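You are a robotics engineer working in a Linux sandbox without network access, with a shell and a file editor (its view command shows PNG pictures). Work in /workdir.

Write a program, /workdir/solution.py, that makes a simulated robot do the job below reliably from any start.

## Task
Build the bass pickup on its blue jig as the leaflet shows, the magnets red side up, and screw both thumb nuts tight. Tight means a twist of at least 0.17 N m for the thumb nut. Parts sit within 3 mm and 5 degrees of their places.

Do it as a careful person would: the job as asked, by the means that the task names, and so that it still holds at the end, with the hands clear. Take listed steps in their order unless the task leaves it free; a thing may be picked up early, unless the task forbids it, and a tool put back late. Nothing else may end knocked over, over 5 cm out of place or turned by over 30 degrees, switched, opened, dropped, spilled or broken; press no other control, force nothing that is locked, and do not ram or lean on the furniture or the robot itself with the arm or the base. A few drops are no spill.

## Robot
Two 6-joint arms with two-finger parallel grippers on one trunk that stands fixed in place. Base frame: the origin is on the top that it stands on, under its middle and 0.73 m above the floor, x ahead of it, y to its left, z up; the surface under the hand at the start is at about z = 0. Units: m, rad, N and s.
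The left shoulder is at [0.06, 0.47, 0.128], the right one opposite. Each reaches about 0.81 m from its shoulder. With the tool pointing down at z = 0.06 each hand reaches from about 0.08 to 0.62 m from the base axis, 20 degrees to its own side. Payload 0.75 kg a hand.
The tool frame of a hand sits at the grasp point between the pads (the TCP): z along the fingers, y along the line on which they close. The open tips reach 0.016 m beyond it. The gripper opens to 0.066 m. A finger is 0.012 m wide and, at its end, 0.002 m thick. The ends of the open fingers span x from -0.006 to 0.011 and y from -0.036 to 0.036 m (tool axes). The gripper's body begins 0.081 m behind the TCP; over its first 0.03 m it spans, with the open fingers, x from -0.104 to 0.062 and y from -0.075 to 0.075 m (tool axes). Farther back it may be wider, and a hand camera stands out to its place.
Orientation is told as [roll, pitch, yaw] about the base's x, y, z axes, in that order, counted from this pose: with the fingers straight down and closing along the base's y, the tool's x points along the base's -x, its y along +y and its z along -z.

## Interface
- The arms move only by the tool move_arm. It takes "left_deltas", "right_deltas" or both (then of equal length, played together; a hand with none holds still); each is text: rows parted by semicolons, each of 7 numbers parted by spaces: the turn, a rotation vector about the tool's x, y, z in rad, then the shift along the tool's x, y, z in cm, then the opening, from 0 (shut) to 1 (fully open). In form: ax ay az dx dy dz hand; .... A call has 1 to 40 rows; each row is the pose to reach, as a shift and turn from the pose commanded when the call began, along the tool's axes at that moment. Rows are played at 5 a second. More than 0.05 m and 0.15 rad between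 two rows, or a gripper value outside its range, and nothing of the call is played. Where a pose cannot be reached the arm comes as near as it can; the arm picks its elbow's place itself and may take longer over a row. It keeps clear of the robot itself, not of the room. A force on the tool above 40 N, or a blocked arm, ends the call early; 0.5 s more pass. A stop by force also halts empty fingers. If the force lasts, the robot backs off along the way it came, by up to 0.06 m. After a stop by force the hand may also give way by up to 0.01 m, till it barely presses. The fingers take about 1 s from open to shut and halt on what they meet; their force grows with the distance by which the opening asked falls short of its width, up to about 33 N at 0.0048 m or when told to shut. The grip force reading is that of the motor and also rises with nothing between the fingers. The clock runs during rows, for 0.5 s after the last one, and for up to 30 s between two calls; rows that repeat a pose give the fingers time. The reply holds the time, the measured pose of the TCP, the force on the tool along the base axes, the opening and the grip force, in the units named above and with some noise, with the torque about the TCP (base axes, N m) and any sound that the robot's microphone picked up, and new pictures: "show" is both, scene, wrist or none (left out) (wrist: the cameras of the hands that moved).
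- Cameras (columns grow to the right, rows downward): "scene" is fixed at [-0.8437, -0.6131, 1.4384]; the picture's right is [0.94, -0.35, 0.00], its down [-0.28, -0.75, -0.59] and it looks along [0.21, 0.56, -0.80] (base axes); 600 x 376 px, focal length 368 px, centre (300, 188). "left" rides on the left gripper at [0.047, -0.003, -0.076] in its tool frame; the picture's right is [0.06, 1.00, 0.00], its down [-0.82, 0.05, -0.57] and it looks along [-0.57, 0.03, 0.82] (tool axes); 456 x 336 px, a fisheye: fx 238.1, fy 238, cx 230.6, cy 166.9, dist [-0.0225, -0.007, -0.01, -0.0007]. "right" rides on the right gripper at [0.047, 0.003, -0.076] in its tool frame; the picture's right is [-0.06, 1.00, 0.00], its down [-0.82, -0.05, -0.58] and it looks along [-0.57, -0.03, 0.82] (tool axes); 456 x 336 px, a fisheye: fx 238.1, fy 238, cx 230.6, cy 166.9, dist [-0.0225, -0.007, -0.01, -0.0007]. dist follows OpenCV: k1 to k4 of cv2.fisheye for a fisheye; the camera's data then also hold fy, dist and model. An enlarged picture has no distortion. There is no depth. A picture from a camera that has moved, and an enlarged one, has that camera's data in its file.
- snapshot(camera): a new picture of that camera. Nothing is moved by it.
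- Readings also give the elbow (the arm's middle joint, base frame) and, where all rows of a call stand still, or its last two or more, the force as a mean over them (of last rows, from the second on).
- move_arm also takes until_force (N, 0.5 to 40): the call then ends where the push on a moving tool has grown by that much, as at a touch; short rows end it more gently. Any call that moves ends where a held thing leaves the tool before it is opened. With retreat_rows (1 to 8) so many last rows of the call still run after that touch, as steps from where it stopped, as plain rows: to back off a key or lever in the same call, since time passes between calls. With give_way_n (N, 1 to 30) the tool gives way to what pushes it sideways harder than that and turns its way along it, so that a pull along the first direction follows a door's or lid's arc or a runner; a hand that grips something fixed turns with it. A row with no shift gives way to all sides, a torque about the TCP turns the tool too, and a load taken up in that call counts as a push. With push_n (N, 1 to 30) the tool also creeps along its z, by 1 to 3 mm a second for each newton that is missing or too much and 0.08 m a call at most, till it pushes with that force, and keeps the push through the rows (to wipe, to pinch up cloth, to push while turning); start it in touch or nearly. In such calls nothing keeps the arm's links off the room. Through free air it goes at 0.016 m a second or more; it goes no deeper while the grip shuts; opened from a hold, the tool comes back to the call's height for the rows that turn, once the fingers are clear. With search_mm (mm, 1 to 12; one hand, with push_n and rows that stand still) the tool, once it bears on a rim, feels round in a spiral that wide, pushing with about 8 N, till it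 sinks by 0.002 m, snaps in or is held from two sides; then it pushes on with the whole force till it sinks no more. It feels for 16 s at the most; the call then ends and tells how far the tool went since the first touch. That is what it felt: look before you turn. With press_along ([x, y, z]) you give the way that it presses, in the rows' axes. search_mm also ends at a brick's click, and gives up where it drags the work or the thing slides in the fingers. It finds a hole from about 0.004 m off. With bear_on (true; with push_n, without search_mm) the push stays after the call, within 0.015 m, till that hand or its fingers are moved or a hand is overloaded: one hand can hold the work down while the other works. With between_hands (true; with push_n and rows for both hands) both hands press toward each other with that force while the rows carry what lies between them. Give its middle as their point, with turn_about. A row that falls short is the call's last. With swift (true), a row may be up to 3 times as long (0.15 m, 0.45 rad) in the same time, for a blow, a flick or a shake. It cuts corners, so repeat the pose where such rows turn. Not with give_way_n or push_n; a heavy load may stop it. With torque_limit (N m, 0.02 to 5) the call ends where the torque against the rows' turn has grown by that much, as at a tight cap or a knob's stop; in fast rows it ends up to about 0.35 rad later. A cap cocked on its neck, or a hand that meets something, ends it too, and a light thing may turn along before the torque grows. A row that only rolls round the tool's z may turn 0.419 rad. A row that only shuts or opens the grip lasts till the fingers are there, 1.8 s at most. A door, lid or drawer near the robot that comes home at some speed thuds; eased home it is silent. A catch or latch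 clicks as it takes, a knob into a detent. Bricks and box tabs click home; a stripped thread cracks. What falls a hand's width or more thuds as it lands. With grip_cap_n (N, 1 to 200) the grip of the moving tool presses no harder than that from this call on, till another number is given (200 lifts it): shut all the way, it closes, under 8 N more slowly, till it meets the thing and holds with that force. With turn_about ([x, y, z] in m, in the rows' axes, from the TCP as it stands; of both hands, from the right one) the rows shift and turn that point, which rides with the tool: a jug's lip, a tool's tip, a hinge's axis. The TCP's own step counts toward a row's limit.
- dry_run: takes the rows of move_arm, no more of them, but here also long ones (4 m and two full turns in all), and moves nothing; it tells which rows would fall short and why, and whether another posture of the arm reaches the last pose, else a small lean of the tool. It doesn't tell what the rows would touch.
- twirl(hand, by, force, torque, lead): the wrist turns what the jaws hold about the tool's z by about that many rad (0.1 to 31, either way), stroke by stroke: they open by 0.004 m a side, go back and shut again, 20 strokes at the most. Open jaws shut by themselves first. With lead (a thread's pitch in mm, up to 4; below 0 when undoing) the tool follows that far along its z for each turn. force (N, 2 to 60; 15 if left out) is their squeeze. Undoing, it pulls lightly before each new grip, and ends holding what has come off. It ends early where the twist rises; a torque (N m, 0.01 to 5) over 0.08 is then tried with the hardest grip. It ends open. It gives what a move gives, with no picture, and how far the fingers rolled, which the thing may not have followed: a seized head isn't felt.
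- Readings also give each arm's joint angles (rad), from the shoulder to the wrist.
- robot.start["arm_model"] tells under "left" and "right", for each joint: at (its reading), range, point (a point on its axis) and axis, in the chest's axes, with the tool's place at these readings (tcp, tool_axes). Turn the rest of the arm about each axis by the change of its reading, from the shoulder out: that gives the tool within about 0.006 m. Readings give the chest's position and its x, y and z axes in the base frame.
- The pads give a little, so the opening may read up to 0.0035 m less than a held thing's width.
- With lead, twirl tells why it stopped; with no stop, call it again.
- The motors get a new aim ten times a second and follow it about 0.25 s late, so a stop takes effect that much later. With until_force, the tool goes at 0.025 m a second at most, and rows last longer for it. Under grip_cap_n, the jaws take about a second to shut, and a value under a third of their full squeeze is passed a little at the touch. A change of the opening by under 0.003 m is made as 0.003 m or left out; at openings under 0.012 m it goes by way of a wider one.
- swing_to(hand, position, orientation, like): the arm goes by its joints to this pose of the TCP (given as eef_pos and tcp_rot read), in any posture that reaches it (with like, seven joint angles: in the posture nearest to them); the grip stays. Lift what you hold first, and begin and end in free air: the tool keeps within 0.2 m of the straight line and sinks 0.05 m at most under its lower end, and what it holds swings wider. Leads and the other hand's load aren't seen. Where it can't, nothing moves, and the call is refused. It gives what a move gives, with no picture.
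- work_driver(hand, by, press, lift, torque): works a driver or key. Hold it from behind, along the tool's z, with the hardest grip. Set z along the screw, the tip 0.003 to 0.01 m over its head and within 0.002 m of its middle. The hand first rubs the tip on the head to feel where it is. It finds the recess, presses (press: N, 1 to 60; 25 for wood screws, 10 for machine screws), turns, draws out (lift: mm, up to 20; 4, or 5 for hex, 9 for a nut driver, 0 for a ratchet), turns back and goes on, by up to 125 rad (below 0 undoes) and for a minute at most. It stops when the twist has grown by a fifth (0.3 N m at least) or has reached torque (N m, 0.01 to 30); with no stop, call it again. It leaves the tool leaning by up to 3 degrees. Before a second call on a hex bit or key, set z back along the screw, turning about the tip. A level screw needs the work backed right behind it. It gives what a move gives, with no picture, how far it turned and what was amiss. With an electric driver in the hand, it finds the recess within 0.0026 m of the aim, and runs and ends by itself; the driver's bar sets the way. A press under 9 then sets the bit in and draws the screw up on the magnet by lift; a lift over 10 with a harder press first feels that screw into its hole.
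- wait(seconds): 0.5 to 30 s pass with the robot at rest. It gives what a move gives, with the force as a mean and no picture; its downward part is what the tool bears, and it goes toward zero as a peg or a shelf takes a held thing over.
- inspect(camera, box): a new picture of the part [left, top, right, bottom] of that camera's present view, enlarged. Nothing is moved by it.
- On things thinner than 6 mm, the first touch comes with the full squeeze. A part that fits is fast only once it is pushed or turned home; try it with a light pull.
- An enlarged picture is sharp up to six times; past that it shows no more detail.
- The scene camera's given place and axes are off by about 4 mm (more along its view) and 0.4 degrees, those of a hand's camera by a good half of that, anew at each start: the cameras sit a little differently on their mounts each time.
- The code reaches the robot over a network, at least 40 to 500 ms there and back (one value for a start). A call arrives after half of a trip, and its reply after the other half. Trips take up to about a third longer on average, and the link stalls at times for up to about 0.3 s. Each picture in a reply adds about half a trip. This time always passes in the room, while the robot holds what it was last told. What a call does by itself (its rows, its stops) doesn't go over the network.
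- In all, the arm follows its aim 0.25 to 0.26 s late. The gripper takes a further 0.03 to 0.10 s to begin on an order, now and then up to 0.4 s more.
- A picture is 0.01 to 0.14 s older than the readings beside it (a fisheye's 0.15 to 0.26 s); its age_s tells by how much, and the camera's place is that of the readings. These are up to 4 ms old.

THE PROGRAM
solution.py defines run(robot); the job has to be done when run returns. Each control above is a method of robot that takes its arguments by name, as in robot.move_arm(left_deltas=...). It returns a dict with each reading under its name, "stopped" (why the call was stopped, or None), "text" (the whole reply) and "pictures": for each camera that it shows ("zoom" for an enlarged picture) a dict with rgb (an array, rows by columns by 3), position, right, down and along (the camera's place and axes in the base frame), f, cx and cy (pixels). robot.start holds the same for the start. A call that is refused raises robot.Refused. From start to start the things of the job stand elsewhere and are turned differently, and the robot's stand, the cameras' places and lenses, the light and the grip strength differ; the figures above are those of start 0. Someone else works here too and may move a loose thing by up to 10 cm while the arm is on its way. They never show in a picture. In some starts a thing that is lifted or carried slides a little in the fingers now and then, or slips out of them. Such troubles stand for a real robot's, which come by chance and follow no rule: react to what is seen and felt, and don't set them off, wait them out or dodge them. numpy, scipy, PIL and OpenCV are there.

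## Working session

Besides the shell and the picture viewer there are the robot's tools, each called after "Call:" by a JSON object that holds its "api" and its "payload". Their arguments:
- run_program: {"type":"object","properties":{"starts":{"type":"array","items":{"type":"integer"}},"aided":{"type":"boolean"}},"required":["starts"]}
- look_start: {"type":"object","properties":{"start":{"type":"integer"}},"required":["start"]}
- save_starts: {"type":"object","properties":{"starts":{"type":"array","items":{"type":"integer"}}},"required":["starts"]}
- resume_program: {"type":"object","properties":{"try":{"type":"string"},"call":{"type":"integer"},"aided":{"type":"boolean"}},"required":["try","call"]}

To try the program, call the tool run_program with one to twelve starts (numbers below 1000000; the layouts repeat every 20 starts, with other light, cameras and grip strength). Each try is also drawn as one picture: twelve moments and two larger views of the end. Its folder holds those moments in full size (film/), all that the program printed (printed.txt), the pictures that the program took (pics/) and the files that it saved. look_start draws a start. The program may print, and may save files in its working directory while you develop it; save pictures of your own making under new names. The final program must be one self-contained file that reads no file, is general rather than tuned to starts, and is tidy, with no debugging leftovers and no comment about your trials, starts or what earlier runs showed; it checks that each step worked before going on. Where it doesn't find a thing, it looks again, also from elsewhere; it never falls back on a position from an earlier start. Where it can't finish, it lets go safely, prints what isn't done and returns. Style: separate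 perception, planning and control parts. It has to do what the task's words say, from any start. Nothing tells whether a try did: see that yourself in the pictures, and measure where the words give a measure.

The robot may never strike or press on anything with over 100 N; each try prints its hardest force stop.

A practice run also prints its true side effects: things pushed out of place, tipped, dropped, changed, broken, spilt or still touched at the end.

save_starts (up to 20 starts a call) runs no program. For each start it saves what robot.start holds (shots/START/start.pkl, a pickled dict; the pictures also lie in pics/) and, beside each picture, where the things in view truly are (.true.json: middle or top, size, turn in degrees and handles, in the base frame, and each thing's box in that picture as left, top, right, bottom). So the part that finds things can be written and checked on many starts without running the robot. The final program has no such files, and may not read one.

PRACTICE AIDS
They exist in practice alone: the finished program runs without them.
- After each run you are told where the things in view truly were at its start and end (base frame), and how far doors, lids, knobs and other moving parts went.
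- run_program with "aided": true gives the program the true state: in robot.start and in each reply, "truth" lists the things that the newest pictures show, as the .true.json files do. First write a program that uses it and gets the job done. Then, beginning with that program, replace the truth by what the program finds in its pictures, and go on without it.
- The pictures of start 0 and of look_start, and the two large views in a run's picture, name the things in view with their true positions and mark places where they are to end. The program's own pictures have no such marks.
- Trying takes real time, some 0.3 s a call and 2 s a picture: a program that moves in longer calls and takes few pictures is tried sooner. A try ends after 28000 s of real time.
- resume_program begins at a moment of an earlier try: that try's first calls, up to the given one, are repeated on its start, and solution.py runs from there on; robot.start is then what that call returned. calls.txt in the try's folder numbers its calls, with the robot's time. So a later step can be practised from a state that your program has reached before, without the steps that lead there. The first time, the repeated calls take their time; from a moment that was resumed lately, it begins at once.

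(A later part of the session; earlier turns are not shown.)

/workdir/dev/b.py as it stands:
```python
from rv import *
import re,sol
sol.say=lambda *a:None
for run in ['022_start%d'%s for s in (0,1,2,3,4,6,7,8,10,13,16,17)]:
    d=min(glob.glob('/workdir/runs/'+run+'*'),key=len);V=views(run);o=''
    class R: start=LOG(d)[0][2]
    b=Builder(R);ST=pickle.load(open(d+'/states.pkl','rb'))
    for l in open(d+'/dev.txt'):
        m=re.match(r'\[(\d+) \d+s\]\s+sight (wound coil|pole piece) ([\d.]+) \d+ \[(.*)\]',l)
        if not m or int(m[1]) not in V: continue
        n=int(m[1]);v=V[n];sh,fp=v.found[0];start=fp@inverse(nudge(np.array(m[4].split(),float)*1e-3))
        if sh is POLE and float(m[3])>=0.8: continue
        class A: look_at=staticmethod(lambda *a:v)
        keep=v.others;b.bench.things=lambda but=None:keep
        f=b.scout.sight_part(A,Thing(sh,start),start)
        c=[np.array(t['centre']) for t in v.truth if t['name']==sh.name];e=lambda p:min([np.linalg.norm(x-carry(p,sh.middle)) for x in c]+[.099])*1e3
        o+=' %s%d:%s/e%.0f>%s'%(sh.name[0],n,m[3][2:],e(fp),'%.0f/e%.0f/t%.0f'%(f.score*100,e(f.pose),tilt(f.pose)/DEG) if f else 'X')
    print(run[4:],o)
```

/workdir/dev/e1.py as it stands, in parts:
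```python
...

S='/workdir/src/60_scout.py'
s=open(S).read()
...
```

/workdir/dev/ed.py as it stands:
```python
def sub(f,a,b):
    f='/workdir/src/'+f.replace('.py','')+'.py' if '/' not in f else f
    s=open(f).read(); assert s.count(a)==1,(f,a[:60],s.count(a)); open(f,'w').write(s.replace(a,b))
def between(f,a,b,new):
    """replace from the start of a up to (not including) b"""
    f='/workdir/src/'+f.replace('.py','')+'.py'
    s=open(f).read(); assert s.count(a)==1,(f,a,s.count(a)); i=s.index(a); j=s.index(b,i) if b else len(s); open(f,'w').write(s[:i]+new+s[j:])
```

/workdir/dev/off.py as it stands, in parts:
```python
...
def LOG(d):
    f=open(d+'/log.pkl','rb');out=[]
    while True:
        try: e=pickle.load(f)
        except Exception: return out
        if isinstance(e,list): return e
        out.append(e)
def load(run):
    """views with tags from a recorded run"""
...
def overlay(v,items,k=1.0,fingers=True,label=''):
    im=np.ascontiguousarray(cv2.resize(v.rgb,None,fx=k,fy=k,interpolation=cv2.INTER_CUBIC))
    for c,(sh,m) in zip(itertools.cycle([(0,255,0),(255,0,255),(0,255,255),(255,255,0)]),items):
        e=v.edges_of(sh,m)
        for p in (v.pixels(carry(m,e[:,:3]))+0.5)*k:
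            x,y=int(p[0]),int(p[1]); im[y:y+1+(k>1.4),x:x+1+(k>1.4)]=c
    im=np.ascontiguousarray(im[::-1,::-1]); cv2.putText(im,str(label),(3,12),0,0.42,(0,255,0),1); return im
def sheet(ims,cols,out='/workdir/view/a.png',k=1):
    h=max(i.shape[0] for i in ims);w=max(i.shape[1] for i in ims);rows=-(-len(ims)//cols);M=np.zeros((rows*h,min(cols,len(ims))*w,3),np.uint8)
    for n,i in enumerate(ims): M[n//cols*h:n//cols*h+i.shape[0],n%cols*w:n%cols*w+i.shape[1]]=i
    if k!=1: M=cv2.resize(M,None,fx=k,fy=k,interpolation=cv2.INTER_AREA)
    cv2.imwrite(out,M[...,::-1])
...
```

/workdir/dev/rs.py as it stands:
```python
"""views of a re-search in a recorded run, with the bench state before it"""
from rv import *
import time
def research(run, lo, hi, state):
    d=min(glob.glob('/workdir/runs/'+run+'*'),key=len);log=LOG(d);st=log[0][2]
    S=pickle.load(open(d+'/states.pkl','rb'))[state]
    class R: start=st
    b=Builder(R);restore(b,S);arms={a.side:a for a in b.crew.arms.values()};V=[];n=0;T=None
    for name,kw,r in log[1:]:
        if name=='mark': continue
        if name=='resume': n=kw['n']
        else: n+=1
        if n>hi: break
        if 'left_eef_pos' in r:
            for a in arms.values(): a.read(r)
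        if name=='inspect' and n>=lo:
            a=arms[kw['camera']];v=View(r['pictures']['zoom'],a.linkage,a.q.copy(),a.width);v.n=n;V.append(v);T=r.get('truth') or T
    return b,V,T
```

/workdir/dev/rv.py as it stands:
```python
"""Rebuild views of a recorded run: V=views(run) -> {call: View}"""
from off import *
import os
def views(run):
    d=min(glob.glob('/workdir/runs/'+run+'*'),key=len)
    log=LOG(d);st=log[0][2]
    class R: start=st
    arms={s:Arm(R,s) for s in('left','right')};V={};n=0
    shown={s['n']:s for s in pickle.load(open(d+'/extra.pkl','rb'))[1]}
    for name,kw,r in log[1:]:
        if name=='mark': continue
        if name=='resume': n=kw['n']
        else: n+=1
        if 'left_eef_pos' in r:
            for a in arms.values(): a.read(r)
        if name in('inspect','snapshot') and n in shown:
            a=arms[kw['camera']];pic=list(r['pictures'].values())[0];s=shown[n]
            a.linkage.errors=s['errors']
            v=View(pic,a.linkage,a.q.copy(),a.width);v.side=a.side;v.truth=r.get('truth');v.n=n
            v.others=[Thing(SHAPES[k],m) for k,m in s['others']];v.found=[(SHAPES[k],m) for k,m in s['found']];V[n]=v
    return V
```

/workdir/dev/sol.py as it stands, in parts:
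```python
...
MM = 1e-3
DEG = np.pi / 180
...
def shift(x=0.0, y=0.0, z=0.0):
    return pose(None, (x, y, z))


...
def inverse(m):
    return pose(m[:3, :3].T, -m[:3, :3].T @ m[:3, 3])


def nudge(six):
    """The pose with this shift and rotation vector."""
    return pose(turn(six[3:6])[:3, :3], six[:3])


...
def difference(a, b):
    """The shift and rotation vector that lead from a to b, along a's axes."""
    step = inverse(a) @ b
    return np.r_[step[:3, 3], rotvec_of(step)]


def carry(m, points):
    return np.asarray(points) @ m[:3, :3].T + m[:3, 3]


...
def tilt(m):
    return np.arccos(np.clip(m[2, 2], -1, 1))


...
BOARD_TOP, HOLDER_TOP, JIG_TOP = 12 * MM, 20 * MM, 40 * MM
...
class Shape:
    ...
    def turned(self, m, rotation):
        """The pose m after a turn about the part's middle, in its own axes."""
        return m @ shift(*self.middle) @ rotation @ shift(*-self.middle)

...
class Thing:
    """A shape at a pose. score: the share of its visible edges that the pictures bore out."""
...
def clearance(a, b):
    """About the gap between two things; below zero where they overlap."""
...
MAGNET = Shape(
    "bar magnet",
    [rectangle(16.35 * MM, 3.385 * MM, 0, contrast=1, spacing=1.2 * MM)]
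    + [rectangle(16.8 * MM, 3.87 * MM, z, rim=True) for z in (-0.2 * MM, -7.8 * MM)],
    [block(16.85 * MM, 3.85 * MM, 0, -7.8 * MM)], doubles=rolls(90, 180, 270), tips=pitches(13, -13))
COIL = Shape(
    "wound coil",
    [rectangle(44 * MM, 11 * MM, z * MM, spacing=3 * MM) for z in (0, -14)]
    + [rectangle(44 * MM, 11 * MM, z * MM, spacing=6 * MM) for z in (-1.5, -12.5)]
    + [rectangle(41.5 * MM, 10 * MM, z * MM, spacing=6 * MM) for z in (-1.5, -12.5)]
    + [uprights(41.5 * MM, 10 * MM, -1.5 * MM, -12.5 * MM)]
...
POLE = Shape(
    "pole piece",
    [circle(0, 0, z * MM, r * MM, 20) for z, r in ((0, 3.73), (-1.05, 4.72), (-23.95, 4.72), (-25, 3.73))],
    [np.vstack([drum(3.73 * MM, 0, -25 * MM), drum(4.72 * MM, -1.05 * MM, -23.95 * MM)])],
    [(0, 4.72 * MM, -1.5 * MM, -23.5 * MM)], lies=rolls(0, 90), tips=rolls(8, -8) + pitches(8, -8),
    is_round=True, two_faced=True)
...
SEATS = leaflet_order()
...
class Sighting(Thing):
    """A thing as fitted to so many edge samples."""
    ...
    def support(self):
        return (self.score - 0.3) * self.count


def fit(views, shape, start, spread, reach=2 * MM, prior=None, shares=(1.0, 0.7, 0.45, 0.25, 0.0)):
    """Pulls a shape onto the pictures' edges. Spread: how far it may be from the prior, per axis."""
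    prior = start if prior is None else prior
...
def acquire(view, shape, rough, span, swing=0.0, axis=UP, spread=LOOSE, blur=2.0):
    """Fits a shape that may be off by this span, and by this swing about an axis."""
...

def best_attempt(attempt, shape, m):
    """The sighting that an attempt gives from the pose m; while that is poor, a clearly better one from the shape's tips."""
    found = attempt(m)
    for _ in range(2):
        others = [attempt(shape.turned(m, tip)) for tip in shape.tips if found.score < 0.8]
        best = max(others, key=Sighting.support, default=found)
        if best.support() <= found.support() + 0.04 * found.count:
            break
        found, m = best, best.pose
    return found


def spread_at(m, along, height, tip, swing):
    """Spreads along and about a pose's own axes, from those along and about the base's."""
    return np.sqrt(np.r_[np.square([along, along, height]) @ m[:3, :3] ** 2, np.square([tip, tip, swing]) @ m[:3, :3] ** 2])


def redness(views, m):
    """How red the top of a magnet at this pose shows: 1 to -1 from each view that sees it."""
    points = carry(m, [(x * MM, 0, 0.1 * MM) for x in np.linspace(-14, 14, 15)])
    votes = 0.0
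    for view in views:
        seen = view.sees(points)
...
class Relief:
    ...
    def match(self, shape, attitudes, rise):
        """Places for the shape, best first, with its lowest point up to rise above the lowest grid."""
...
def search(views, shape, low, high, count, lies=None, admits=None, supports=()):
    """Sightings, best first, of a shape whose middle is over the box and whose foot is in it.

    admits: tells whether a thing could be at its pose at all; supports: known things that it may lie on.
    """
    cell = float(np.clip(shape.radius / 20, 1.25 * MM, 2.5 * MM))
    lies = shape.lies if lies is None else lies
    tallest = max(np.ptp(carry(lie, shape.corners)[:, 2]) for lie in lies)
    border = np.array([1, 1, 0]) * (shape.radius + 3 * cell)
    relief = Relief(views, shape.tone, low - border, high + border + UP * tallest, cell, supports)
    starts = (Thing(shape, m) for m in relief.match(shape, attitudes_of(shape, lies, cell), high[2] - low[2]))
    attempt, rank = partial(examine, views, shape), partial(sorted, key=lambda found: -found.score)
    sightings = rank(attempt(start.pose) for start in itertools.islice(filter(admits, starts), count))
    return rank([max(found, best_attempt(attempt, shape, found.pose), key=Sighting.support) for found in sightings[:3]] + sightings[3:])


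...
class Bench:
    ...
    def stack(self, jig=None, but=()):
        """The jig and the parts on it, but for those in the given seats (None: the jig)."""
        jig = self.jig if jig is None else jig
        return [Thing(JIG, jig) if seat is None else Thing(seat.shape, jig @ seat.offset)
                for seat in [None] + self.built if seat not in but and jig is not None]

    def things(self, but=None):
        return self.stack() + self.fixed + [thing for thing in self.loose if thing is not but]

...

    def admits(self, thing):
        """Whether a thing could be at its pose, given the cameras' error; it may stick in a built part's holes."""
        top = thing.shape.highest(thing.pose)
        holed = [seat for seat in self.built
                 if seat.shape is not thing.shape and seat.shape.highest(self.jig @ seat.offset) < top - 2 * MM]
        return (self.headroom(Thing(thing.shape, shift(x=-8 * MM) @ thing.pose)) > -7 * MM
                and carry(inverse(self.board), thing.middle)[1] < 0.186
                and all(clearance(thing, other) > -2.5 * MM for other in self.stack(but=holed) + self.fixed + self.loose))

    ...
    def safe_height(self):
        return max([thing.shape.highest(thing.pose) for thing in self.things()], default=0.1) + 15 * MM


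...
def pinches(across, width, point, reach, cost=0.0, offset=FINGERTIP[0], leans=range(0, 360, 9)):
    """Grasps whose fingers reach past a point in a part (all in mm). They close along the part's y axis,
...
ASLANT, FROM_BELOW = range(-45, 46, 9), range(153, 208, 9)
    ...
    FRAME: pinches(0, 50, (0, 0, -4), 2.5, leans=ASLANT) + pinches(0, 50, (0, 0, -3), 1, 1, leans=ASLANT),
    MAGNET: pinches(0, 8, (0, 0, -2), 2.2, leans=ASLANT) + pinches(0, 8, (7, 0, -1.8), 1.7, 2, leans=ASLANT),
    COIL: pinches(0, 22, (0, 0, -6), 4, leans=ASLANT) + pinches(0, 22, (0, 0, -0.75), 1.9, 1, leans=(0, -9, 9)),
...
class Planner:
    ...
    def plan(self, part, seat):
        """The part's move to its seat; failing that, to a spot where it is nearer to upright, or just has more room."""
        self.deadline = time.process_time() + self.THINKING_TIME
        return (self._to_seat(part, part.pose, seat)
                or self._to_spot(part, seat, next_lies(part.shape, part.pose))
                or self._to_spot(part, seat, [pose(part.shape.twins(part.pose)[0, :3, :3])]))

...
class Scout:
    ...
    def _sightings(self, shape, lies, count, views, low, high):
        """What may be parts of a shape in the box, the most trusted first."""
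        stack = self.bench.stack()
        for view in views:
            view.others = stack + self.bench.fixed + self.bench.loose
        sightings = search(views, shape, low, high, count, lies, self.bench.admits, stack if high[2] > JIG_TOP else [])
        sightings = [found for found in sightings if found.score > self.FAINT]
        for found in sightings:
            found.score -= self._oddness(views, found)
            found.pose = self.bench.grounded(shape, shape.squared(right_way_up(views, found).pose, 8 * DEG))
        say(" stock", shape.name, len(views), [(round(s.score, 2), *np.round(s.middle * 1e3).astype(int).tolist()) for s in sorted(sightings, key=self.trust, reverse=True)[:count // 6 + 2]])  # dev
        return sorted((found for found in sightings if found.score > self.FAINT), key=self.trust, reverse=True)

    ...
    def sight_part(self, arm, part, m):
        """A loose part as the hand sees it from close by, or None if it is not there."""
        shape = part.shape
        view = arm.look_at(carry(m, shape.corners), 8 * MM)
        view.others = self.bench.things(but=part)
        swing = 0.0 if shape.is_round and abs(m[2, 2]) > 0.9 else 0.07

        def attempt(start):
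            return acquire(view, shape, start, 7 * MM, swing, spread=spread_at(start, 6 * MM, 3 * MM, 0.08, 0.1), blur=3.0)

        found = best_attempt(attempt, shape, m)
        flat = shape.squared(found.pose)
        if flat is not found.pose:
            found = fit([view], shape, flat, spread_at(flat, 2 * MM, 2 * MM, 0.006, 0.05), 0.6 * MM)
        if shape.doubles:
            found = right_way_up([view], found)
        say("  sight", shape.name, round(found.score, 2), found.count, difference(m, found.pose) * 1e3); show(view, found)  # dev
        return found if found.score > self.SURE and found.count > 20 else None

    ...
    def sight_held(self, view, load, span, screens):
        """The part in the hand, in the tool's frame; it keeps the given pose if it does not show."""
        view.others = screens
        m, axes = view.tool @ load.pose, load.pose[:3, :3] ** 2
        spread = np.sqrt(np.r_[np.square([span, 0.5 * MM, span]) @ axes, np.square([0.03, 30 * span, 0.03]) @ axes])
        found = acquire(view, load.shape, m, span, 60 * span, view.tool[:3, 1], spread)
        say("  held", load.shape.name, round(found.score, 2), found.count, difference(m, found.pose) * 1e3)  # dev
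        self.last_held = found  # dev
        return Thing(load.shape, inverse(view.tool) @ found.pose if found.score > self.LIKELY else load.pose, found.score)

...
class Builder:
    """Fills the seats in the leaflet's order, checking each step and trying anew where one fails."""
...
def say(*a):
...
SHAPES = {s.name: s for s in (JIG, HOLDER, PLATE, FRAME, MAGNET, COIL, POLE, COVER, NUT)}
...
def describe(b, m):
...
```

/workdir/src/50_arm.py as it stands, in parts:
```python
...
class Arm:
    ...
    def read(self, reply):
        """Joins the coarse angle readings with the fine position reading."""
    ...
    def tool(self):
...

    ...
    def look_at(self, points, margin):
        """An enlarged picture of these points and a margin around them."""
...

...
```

View /workdir/view/a.png

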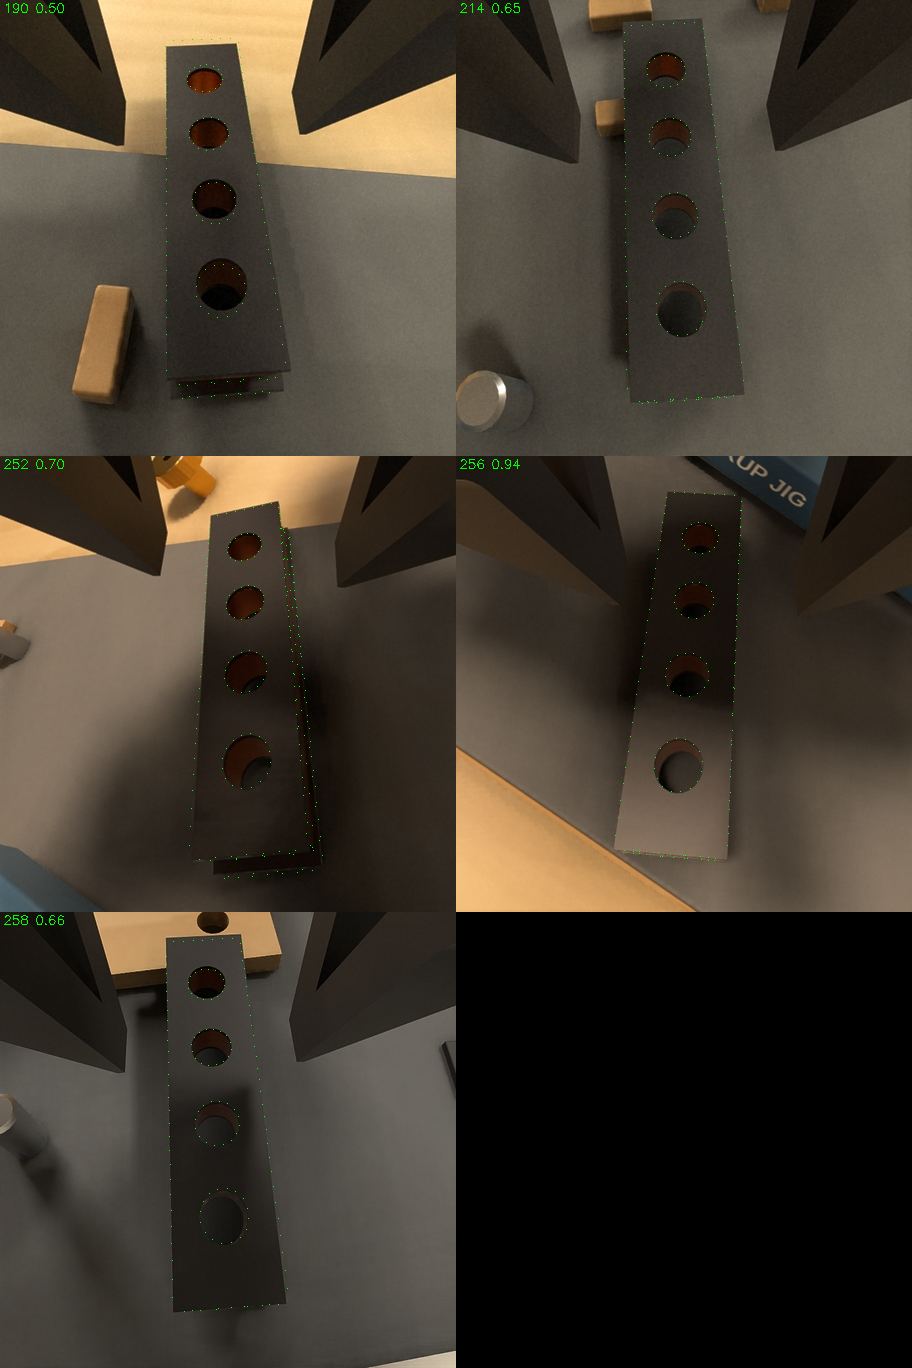

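```bash
cd /workdir/dev; cat > e.py <<'EOF'
from ed import *
sub('40_plan','def admits(self, thing):','def admits(self, thing, slack=0.0):')
sub('40_plan','''                and all(clearance(thing, other) > -2.5 * MM for other in self.stack(but=holed) + self.fixed + self.loose))''',
'''                and all(clearance(thing, other) > -2.5 * MM - slack for other in self.stack(but=holed) + self.fixed + self.loose))''')
sub('60_scout','''        sightings = search(views, shape, low, high, count, lies, self.bench.admits, stack if high[2] > JIG_TOP else [])
        sightings = [found for found in sightings if found.score > self.FAINT]''','''        admits = partial(self.bench.admits, slack=0.07 * shape.radius)
        sightings = search(views, shape, low, high, count, lies, admits, stack if high[2] > JIG_TOP else [])
        sightings = [found for found in sightings if found.score > self.FAINT and self.bench.admits(found)]''')
sub('60_scout','''            found = fit([view], shape, flat, spread_at(flat, 2 * MM, 2 * MM, 0.006, 0.05), 0.6 * MM)
''','''            flat = fit([view], shape, flat, spread_at(flat, 2 * MM, 2 * MM, 0.006, 0.05), 0.6 * MM)
            found = flat if flat.score > found.score - 0.1 else found
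''')
sub('20_vision','''    found = attempt(m)
    for _ in range(2):
        others =''','''    found = attempt(m)
    for _ in range(0 if shape is POLE and abs(m[2, 2]) > 0.9 else 2):
        others =''')
EOF
python3 e.py; cd ..; python3 build.py; cd dev; cat > a.py <<'EOF'
from rs import *
import re,sol
for run in ('022_start4','022_start8','022_start3','022_start1','022_start0'):
    d=min(glob.glob('/workdir/runs/'+run+'*'),key=len)
    L=open(d+'/dev.txt').read().split('\n');S=pickle.load(open(d+'/states.pkl','rb'))
    for k,l in enumerate(L):
        m=re.match(r'\[(\d+) \d+s\]  stock (wound coil|bar magnet)',l)
        if m and int(m[1])>min(S) and 'seated' in L[k-1]:
            n=int(m[1]);lo=int(re.match(r'\[(\d+)',L[k-1])[1])+1
            if n not in S: continue
            b,V,T=research(run,lo,n,n);sh=SHAPES[m[2]];prev=[t for t in S[max(q for q in S if q<n)]['loose']]
            b.bench.loose=[t for t in b.bench.loose if not (t.shape is sh and not any(np.allclose(t.pose,p[1]) for p in prev))]
            seat=[s for s in SEATS if s not in b.bench.built][0];c=carry(b.bench.jig,seat.offset[:3,3])
            print(run,n,l[:120]);print('   truth',[(np.round(np.array(t['centre'])*1e3),t['tilt']) for t in T if t['name']==sh.name])
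            t=time.time();F=b.scout._sightings(sh,sh.lies,16,V,np.r_[c[:2]-.07,0],np.r_[c[:2]+.07,b.bench.safe_height()]);print('   %.1fs'%(time.time()-t),[round(tilt(f.pose)/DEG) for f in F[:2]])
            if F:
                b.bench.loose.append(F[0]);t=time.time();mv=b.planner.plan(F[0],seat);say('   plan',mv and describe(b,mv),time.time()-t)
EOF
python3 a.py & python3 b.py | cut -c1-330 | grep -E "start(0|3|6|7|17) "; wait; grep -n -A12 "seated bar magnet 0.[0-5]" ../runs/022_start1/dev.txt | cut -c1-200 | tail -32
```

```text
022_start4 221 [221 443s]  stock wound coil ((0.47 348 61 89) (0.38 349 20 80) (0.27 346 43 87))
   truth [(array([326.,  48.,  58.]), 3), (array([304., -91.,  22.]), 33)]
 stock wound coil 4 ((0.88 328 47 58) (0.88 328 47 58) (0.88 328 47 58) (0.45 331 8 57))
   4.3s [0, 0]
   plan (left seat cost 0.01 lean 0.00 0.00 open 36.00 drop 0.00 [332.3 38.1 70.5]) 0.02
022_start8 272 [272 572s]  stock wound coil ((0.21 348 58 87) (0.19 310 -11 90) (0.16 306 44 70))
   truth [(array([333.,  25.,  58.]), 3), (array([ 431., -178.,   21.]), 0)]
 stock wound coil 4 ((0.87 334 22 58) (0.87 334 22 58) (0.77 334 22 58) (0.38 338 60 53))
   5.0s [0, 0]
   plan (left seat cost 0.01 lean 0.00 0.00 open 36.00 drop 0.00 [332.2 35.0 70.5]) 0.01
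start0  w226:94/e9>94/e9/t39 w228:92/e9>92/e9/t39 w252:70/e6>62/e6/t22 w256:94/e6>94/e6/t22 w277:90/e9>90/e9/t0 p425:72/e7>72/e7/t0 p448:74/e9>74/e9/t0 p492:72/e9>72/e9/t0
start3  w207:95/e11>95/e11/t29 w233:49/e27>82/e9/t10 w236:39/e28>66/e29/t10 w332:64/e29>84/e10/t171 w334:65/e29>93/e10/t9 w400:22/e36>58/e49/t78
start6  w190:50/e3>94/e3/t5 w214:65/e3>91/e3/t4 p237:79/e4>79/e4/t0 p261:74/e3>75/e3/t0 p352:79/e6>79/e6/t0 p372:73/e5>73/e5/t0 p397:25/e99>X p446:40/e99>X p459:33/e99>X p472:51/e99>X p474:26/e99>X
start7  w197:95/e3>95/e3/t0 w208:89/e3>89/e3/t22 w212:96/e3>96/e3/t22 w232:92/e3>92/e3/t0 w258:66/e2>91/e2/t4 w284:10/e68>X w296:91/e2>91/e2/t22 w312:90/e4>90/e4/t0 p476:79/e3>80/e3/t0 p520:76/e3>76/e3/t0
start17  w196:89/e5>89/e5/t24 w226:90/e4>90/e4/t0 p257:74/e5>74/e5/t0 p326:78/e4>78/e4/t0 p345:77/e4>77/e4/t0 p372:30/e99>X p375:77/e4>77/e4/t0 p398:29/e99>X p403:24/e68>X p450:52/e99>X p452:45/e99>X
109:[191 416s]   seated bar magnet 0.00 0 [0.0 0.0 0.0 0.0 0.0 0.0] 3
110-[193 421s]   stack spacer frame 0.77 173 [-0.2 -0.2 0.3 4.0 1.4 -2.6]
111:[193 421s]   seated bar magnet 0.58 108 [0.3 0.1 8.1 -8.2 20.0 -2.3] 3
112-[196 429s]   stack spacer frame 0.77 175 [-0.2 -0.4 0.2 2.4 0.3 -1.8]
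113-[196 429s]   seated bar magnet 0.79 104 [0.1 0.3 7.7 1.4 -7.5 11.5] 3
114-[198 435s]   stack spacer frame 0.79 199 [-0.0 -0.8 0.2 -1.0 1.7 -2.3]
115:[198 435s]   seated bar magnet 0.00 0 [0.0 0.0 0.0 0.0 0.0 0.0] 3
116-[198 435s] === STATE 3 real 743
117-[198 435s] MOVE bar magnet 3 [321.2 14.8 54.3] (left seat cost 0.69 lean 0.43 0.00 open 22.00 drop 4.90 [320.9 11.3 62.3])
118-[200 438s]   sight bar magnet 0.74 104 [-3.5 0.3 -5.1 1.5 -7.0 -15.3]
119-[200 438s] === STATE 3 real 748
120-[200 438s]   NO PLAN (([320.9 11.2 49.2] 0.02))
121-[208 456s]  stock bar magnet ((0.20 211 -100 31) (0.18 377 95 15) (0.16 384 -79 37))
122-[208 456s] === STATE 3 real 772
123-[254 537s]  stock bar magnet ((0.53 232 201 31) (0.48 313 192 34) (0.46 236 200 15))
124-[254 537s]   NO PLAN (([232.2 200.8 30.4] 179.99))
125-[254 537s] === STATE 3 real 891
126-[300 632s]  stock bar magnet ((0.56 230 280 30) (0.54 236 280 16) (0.54 225 280 17))
127-[300 632s]   NO PLAN (([230.5 279.9 29.7] 90.00))
```

```bash
cd /workdir/dev; cat > e.py <<'EOF'
from ed import *
sub('60_scout','''        found = acquire(view, load.shape, m, span, 60 * span, view.tool[:3, 1], spread)
''','''        attempt = partial(acquire, view, load.shape, span=span, swing=60 * span, axis=view.tool[:3, 1], spread=spread)
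        found = best_attempt(attempt, load.shape, m)
''')
EOF
python3 e.py; cd ..; python3 build.py; cd dev; cat > a.py <<'EOF'
from rs import *
import re,sol
run='022_start1';sh=MAGNET
b,V,T=research(run,201,208,208)
seat=SEATS[3];c=carry(b.bench.jig,seat.offset[:3,3])
print('   truth',[(np.round(np.array(t['centre'])*1e3),t['tilt']) for t in T if t['name']==sh.name])
F=b.scout._sightings(sh,sh.lies,16,V,np.r_[c[:2]-.11,0],np.r_[c[:2]+.11,.05]);print([round(tilt(f.pose)/DEG) for f in F[:2]])
W=views(run);v=W[200];keep=v.others
class A: look_at=staticmethod(lambda *a:v)
bb=b.bench.things;b.bench.things=lambda but=None:keep
start=v.found[0][1]@shift(.0035,0,.005);f=b.scout.sight_part(A,Thing(sh,start),start);b.bench.things=bb;print(f.middle*1e3,tilt(f.pose)/DEG)
b.bench.loose.append(f);mv=b.planner.plan(f,seat);say('   plan',mv and describe(b,mv),mv and mv.grasp.tool[:3,3]*1e3)
# held alias
for run,n in (('022_start4',185),('022_start4',187)):
    v=views(run)[n];sh,m=v.found[1];st=b.bench.stack()
    f=b.scout.sight_held(v,Thing(sh,inverse(v.tool)@m),0.005 if n==185 else 0.0015,[t for t in v.others if t.shape is not COIL])
EOF
python3 a.py
```

```text
   truth [(array([321.,  13.,  50.]), 15), (array([321.,  54.,  46.]), 0)]
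 stock bar magnet 4 ((0.82 321 14 49))
[12]
  sight bar magnet 0.78 100 [-3.1 0.0 -5.8 0.0 0.0 -0.6]
[320.93  11.61  48.42] 0.025890871746764098
   plan None None
  held wound coil 0.84 134 [19.1 0.0 0.1 -11.2 -9.0 0.6]
  held wound coil 0.82 131 [19.1 0.0 -0.0 -8.2 -6.9 0.5]
```

```bash
cd /workdir/dev; cat > a.py <<'EOF'
from rs import *
run='022_start1';sh=MAGNET
b,V,T=research(run,201,208,208)
seat=SEATS[3];c=carry(b.bench.jig,seat.offset[:3,3])
F=b.scout._sightings(sh,sh.lies,16,V,np.r_[c[:2]-.11,0],np.r_[c[:2]+.11,.05])
W=views(run);v=W[200];keep=v.others
class A: look_at=staticmethod(lambda *a:v)
bb=b.bench.things;b.bench.things=lambda but=None:keep
f0=v.found[0][1]
f=b.scout.sight_part(A,Thing(sh,f0),f0)
g=b.scout.sight_part(A,Thing(sh,F[0].pose),F[0].pose);print(g.middle*1e3,tilt(g.pose)/DEG)
b.bench.things=bb
b.bench.loose.append(g);mv=b.planner.plan(g,seat);say('   plan',mv and describe(b,mv),mv and mv.grasp.tool[:3,3]*1e3)
sheet([overlay(v,[(sh,f.pose)],1.5),overlay(v,[(sh,g.pose)],1.5)],2)
EOF
python3 a.py
```

```text
 stock bar magnet 4 ((0.82 321 14 49))
  sight bar magnet 0.77 100 [0.5 0.0 -1.0 -0.0 0.1 -0.3]
  sight bar magnet 0.98 60 [0.2 -0.2 -0.5 -25.0 -1.2 -8.9]
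[320.91  13.6   48.04] 12.280490803033656
   plan None None
```

View /workdir/view/a.png

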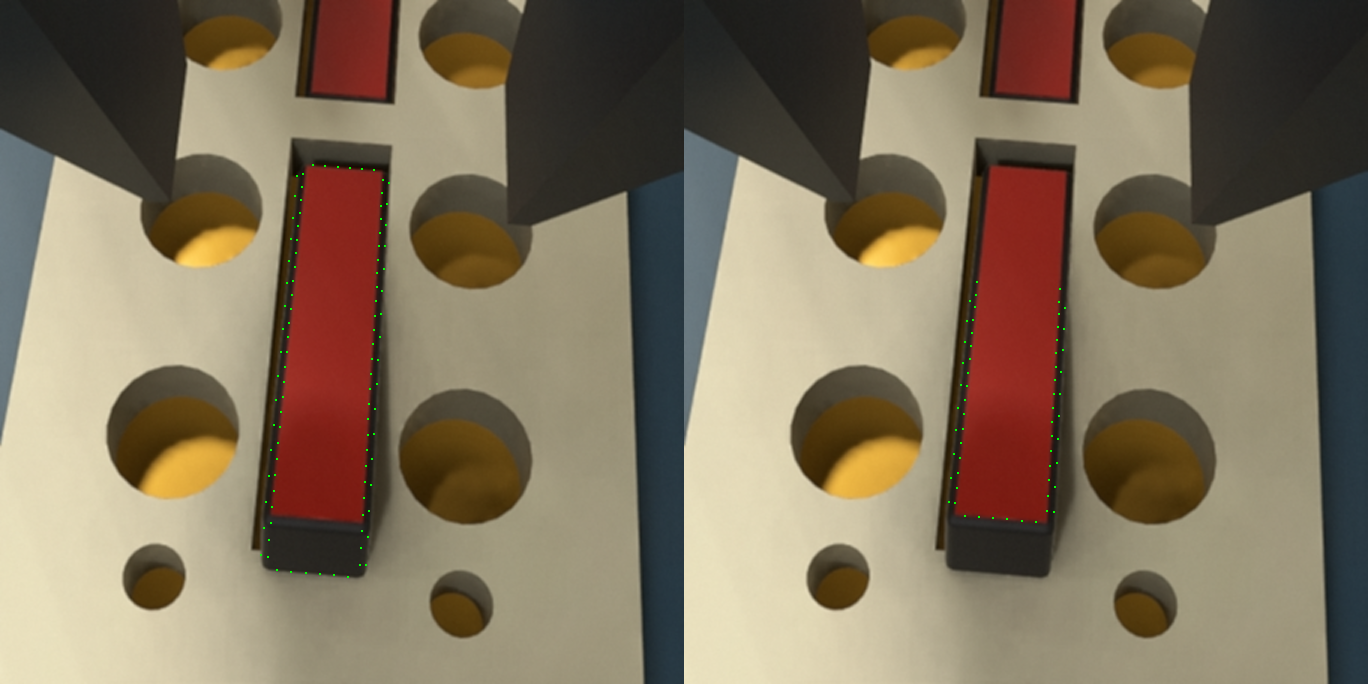

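```bash
cd /workdir/dev; cat > e.py <<'EOF'
from ed import *
sub('20_vision','''        return (self.score - 0.3) * self.count
''','''        return (self.score - 0.3) * self.count

    def merit(self):
        return self.score * self.count / (self.count + 20)
''')
sub('20_vision','''        best = max(others, key=Sighting.support, default=found)
        if best.support() <= found.support() + 0.04 * found.count:''','''        best = max(others, key=Sighting.merit, default=found)
        if best.merit() < found.merit() + 0.04:''')
sub('25_search','key=Sighting.support) for found in sightings[:3]','key=Sighting.merit) for found in sightings[:3]')
sub('40_plan','pinches(0, 8, (7, 0, -1.8), 1.7, 2, leans=ASLANT)','pinches(0, 8, (11, 0, -1.5), 1.5, 2.5, leans=ASLANT)')
EOF
python3 e.py; cd ..; python3 build.py; cd dev; cat >> a.py <<'EOF'
b.bench.loose[-1]=F[0];mv=b.planner.plan(F[0],seat);say('   plan',mv and describe(b,mv),mv and mv.grasp.tool[:3,3]*1e3)
EOF
python3 a.py; python3 b.py | cut -c1-330; cd ..; python3 build.py final; python3 dev/lint.py
```

```text
 stock bar magnet 4 ((0.82 321 14 49))
  sight bar magnet 0.77 100 [0.5 0.0 -1.0 -0.0 0.1 -0.3]
  sight bar magnet 0.98 60 [0.2 -0.2 -0.5 -25.0 -1.2 -8.9]
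[320.91  13.6   48.04] 12.280490803033656
   plan None None
   plan (left seat cost 4.63 lean 3.84 9.00 open 22.00 drop 4.26 [321.0 24.7 63.9]) [9.8 0.0 13.4]
start0  w226:94/e9>94/e9/t39 w228:92/e9>92/e9/t39 w252:70/e6>73/e12/t22 w256:94/e6>94/e6/t22 w277:90/e9>90/e9/t0 p425:72/e7>72/e7/t0 p448:74/e9>74/e9/t0 p492:72/e9>72/e9/t0
start1 
start2  w193:85/e3>85/e3/t90 w213:88/e7>88/e7/t91 w236:95/e4>95/e4/t90 w260:08/e93>X w273:93/e5>93/e5/t21 w291:94/e4>94/e4/t0 p367:74/e5>72/e5/t0 p397:73/e4>73/e4/t0 p439:78/e4>78/e4/t0
start3  w207:95/e11>95/e11/t29 w233:49/e27>X w236:39/e28>66/e29/t10 w332:64/e29>84/e10/t171 w334:65/e29>93/e10/t9 w400:22/e36>58/e49/t78
start4  w177:60/e20>89/e1/t14 w225:47/e38>X w228:28/e33>X w233:87/e1>87/e1/t29 w343:44/e8>80/e2/t31 w356:88/e1>88/e1/t21
start6  w190:50/e3>94/e3/t5 w214:65/e3>91/e3/t4 p237:79/e4>79/e4/t0 p261:74/e3>75/e3/t0 p352:79/e6>79/e6/t0 p372:73/e5>73/e5/t0 p397:25/e99>X p446:40/e99>X p459:33/e99>X p472:51/e99>X p474:26/e99>X
start7  w197:95/e3>95/e3/t0 w208:89/e3>89/e3/t22 w212:96/e3>96/e3/t22 w232:92/e3>92/e3/t0 w258:66/e2>91/e2/t4 w284:10/e68>X w296:91/e2>91/e2/t22 w312:90/e4>90/e4/t0 p476:79/e3>80/e3/t0 p520:76/e3>76/e3/t0
start8  w228:64/e18>89/e3/t10 w276:95/e8>95/e8/t0 w383:94/e8>94/e8/t22 w386:94/e9>94/e9/t22
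start10  w189:90/e4>90/e4/t26 w192:90/e4>90/e4/t26 w215:87/e4>87/e4/t20 w217:87/e4>87/e4/t20 w233:92/e4>92/e4/t0 p274:79/e2>79/e2/t0 p394:76/e5>76/e5/t0
start13  w186:88/e7>88/e7/t0 w212:91/e3>91/e3/t90 w233:90/e7>89/e7/t90 w253:93/e5>93/e5/t90 w271:89/e5>89/e5/t0 p343:71/e8>71/e8/t0 p397:74/e8>74/e8/t0 p416:71/e6>71/e6/t0 p442:39/e99>X p456:78/e7>78/e7/t0 p482:18/e43>X p530:41/e99>X
start16  w189:93/e2>94/e2/t20 w210:80/e3>80/e3/t169 w212:89/e4>89/e4/t179 w214:93/e4>92/e4/t180 w230:90/e4>90/e4/t180 w250:88/e6>88/e6/t180 w270:96/e3>96/e3/t90
start17  w196:89/e5>89/e5/t24 w226:90/e4>90/e4/t0 p257:74/e5>74/e5/t0 p326:78/e4>78/e4/t0 p345:77/e4>77/e4/t0 p372:30/e99>X p375:77/e4>77/e4/t0 p398:29/e99>X p403:24/e68>X p450:52/e99>X p452:45/e99>X
unused local spins twins 233
unused local most _stencil 751
unused local errors misses 973
unused local places misses 973
unused local top admits 1041
unused local mark _spaced 1434
unused local swing straight 1454
unused local lead dip 1496
unused local facing survey 1684
unused local side _views_around 1699
unused local spread _sight_seated 1868
unused local wanted assemble 2096
unknown attrs ['Refused', 'equations', 'inspect', 'move_arm', 'simplices', 'snapshot', 'start', 'swing_to', 'x']
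long lines [544, 824, 867, 1117, 1202, 1429, 1925, 2262]
```

```bash
cd /workdir/dev; cat > a.py <<'EOF'
from rv import *
import re,sol
ims=[]
for run,n in (('022_start0',252),('022_start3',233),('022_start3',236),('022_start3',400)):
    d=min(glob.glob('/workdir/runs/'+run+'*'),key=len);V=views(run)
    class R: start=LOG(d)[0][2]
    b=Builder(R)
    for l in open(d+'/dev.txt'):
        m=re.match(r'\[%d \d+s\]\s+sight (wound coil|pole piece) ([\d.]+) \d+ \[(.*)\]'%n,l)
        if m: break
    v=V[n];sh,fp=v.found[0];start=fp@inverse(nudge(np.array(m[3].split(),float)*1e-3))
    def attempt(s):
        f=acquire(v, sh, s, 7 * MM, 0.07, spread=spread_at(s, 6 * MM, 3 * MM, 0.08, 0.1), blur=3.0);say('   try',f.score,f.count,difference(start,f.pose)*[1e3,1e3,1e3,57,57,57]);return f
    print(run,n);f=best_attempt(attempt,sh,start);say(f.score)
    ims.append(overlay(v,[(sh,f.pose)],1))
sheet(ims,4)
EOF
python3 a.py
```

```text
022_start0 252
   try 0.39 158 [-3.2 -1.3 -5.8 -0.8 2.0 2.9]
   try 0.34 237 [-2.6 -1.8 -8.0 15.9 0.7 4.2]
   try 0.61 234 [-1.8 -0.7 -9.6 -17.6 -2.8 3.1]
   try 0.31 164 [16.6 -0.4 -6.8 0.1 3.3 2.7]
   try 0.38 118 [-22.0 -2.5 -7.0 -0.5 2.0 2.9]
   try 0.58 167 [-1.9 -1.8 -10.3 2.2 -3.9 4.0]
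   try 0.36 238 [-1.3 0.9 -12.2 -35.7 -5.8 2.3]
   try 0.62 236 [17.9 0.4 -10.1 -17.8 -5.7 3.1]
   try 0.74 185 [-19.8 -2.2 -13.6 -17.6 -5.9 3.0]
0.74
022_start3 233
   try 0.50 195 [-1.3 -0.8 -2.5 1.3 -2.1 4.9]
   try 0.34 217 [-1.2 -0.7 0.6 15.8 -1.9 4.7]
   try 0.52 213 [-0.7 -0.2 -3.3 -15.8 -4.7 4.2]
   try 0.26 141 [18.1 -0.2 -0.5 -0.8 -1.1 1.8]
   try 0.43 137 [-19.7 -1.7 -2.6 1.1 -0.9 4.4]
0.50
022_start3 236
   try 0.39 140 [0.5 1.0 -1.5 0.1 -0.0 -1.9]
   try 0.28 230 [0.8 0.7 0.5 17.9 -1.3 0.2]
   try 0.32 222 [0.7 0.7 -0.3 -18.4 0.0 -1.9]
   try 0.56 123 [18.5 0.6 0.5 -0.3 -9.4 -1.2]
   try 0.41 152 [-19.1 0.7 -0.7 -0.5 0.3 0.2]
   try 0.25 191 [19.0 -2.1 -1.0 17.1 -8.7 -3.7]
   try 0.26 191 [19.0 0.1 1.3 -19.1 -8.4 -5.0]
   try 0.46 104 [37.3 0.1 3.8 -2.0 -9.0 -1.5]
   try 0.66 166 [-0.1 1.0 -2.2 -1.9 -9.8 -1.3]
0.66
022_start3 400
   try 0.14 183 [0.3 -0.9 0.0 -0.9 0.3 1.0]
   try 0.16 247 [0.5 1.7 -7.0 19.8 4.0 -0.4]
   try 0.21 185 [0.5 -2.5 -7.2 -20.7 2.1 -0.1]
   try 0.25 182 [18.2 8.3 3.4 1.7 1.3 1.0]
   try 0.15 183 [-19.1 0.1 -0.4 -0.7 -0.4 -0.2]
   try 0.20 197 [19.3 12.5 5.4 21.1 -0.9 1.4]
   try 0.30 267 [18.9 8.7 3.5 -9.9 0.2 0.5]
   try 0.58 133 [32.3 17.5 4.0 3.6 0.2 0.8]
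   try 0.23 214 [1.8 8.5 3.7 1.5 1.0 3.5]
0.58
```

View /workdir/view/a.png

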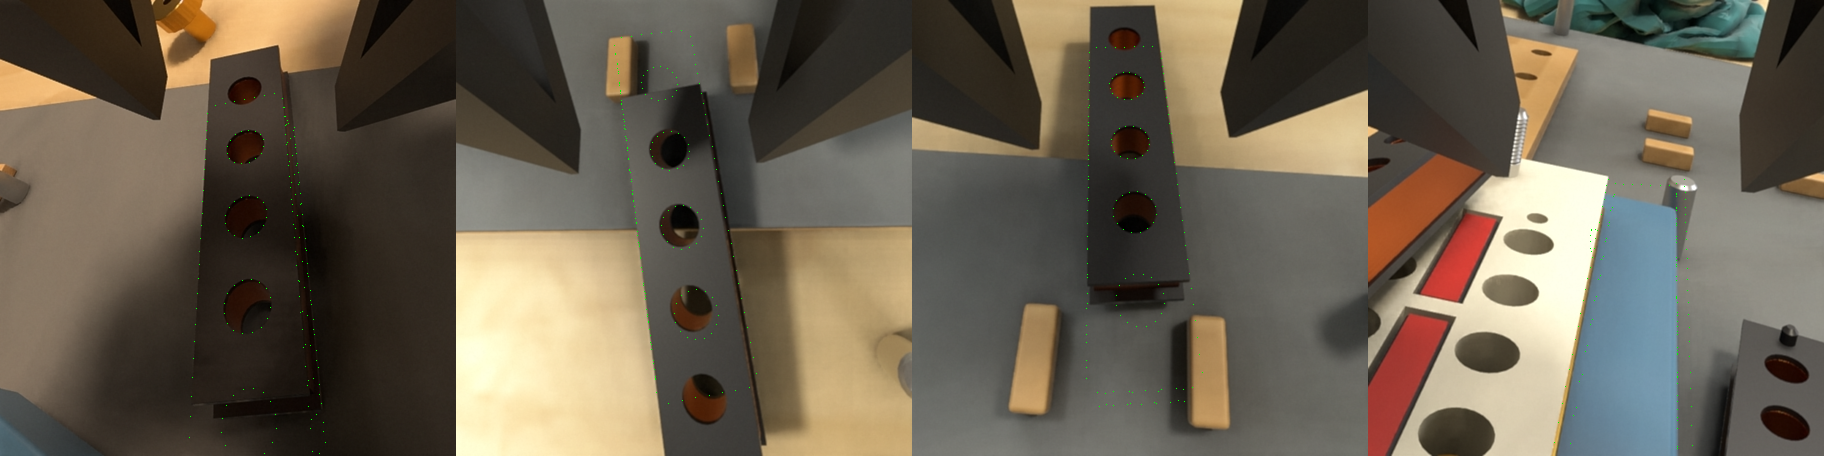

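```bash
cd /workdir/dev; cat > e.py <<'EOF'
from ed import *
between('20_vision','def best_attempt(','def spread_at(','''def best_attempt(attempt, shape, m):
    """The sighting that an attempt gives from the pose m; while that is poor, a clearly better one from the shape's tips."""
    def climb(start):
        found = attempt(start)
        for _ in range(2):
            again = attempt(found.pose) if 0.25 < found.score < 0.8 else found
            if again.merit() < found.merit() + 0.02:
                break
            found = again
        return found

    best = climb(m)
    for _ in range(0 if shape is POLE and abs(m[2, 2]) > 0.9 else 2):
        other = max((climb(shape.turned(m, tip)) for tip in shape.tips if best.score < 0.8), key=Sighting.merit, default=best)
        if other.merit() < best.merit() + 0.04 and m is best.pose:
            break
        best = other if other.merit() > best.merit() + 0.04 else best
        m = best.pose
    return best


''')
sub('20_vision','''        if other.merit() < best.merit() + 0.04 and m is best.pose:
            break
''','')
sub('60_scout','''        view = arm.look_at(carry(m, shape.corners), 8 * MM)
        view.others = self.bench.things(but=part)''','''        view = arm.look_at(np.vstack([carry(start, shape.corners) for start in [m] + [shape.turned(m, tip) for tip in shape.tips]]), 8 * MM)
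        view.others = self.bench.things(but=part)''')
EOF
python3 e.py; cd ..; python3 build.py; cd dev; time python3 a.py | grep -v try;  python3 b.py | cut -c1-330
```

```text
022_start0 252
0.88
022_start3 233
0.82
022_start3 236
0.91
022_start3 400
0.65
start0  w226:94/e9>94/e9/t39 w228:92/e9>92/e9/t39 w252:70/e6>88/e7/t21 w256:94/e6>94/e6/t22 w277:90/e9>90/e9/t0 p425:72/e7>72/e7/t0 p448:74/e9>74/e9/t0 p492:72/e9>72/e9/t0
start1 
start2  w193:85/e3>85/e3/t90 w213:88/e7>88/e7/t91 w236:95/e4>95/e4/t90 w260:08/e93>X w273:93/e5>93/e5/t21 w291:94/e4>94/e4/t0 p367:74/e5>72/e5/t0 p397:73/e4>73/e4/t0 p439:78/e4>78/e4/t0
start3  w207:95/e11>95/e11/t29 w233:49/e27>82/e9/t10 w236:39/e28>91/e9/t10 w332:64/e29>84/e10/t171 w334:65/e29>93/e10/t9 w400:22/e36>65/e43/t90
start4  w177:60/e20>89/e1/t14 w225:47/e38>X w228:28/e33>68/e29/t107 w233:87/e1>87/e1/t29 w343:44/e8>92/e1/t20 w356:88/e1>88/e1/t21
start6  w190:50/e3>94/e3/t5 w214:65/e3>91/e3/t4 p237:79/e4>79/e4/t0 p261:74/e3>75/e3/t0 p352:79/e6>79/e6/t0 p372:73/e5>73/e5/t0 p397:25/e99>X p446:40/e99>60/e99/t81 p459:33/e99>56/e99/t90 p472:51/e99>61/e99/t90 p474:26/e99>X
start7  w197:95/e3>95/e3/t0 w208:89/e3>89/e3/t22 w212:96/e3>96/e3/t22 w232:92/e3>92/e3/t0 w258:66/e2>91/e2/t4 w284:10/e68>X w296:91/e2>91/e2/t22 w312:90/e4>90/e4/t0 p476:79/e3>80/e3/t0 p520:76/e3>76/e3/t0
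start8  w228:64/e18>89/e3/t10 w276:95/e8>95/e8/t0 w383:94/e8>94/e8/t22 w386:94/e9>94/e9/t22
start10  w189:90/e4>90/e4/t26 w192:90/e4>90/e4/t26 w215:87/e4>87/e4/t20 w217:87/e4>87/e4/t20 w233:92/e4>92/e4/t0 p274:79/e2>79/e2/t0 p394:76/e5>76/e5/t0
start13  w186:88/e7>88/e7/t0 w212:91/e3>91/e3/t90 w233:90/e7>89/e7/t90 w253:93/e5>93/e5/t90 w271:89/e5>89/e5/t0 p343:71/e8>71/e8/t0 p397:74/e8>74/e8/t0 p416:71/e6>71/e6/t0 p442:39/e99>X p456:78/e7>78/e7/t0 p482:18/e43>X p530:41/e99>X
start16  w189:93/e2>94/e2/t20 w210:80/e3>80/e3/t169 w212:89/e4>89/e4/t179 w214:93/e4>92/e4/t180 w230:90/e4>90/e4/t180 w250:88/e6>88/e6/t180 w270:96/e3>96/e3/t90
start17  w196:89/e5>89/e5/t24 w226:90/e4>90/e4/t0 p257:74/e5>74/e5/t0 p326:78/e4>78/e4/t0 p345:77/e4>77/e4/t0 p372:30/e99>57/e99/t90 p375:77/e4>77/e4/t0 p398:29/e99>X p403:24/e68>X p450:52/e99>57/e99/t90 p452:45/e99>61/e99/t80
real	0m5.705s
user	0m5.644s
sys	0m0.228s
```

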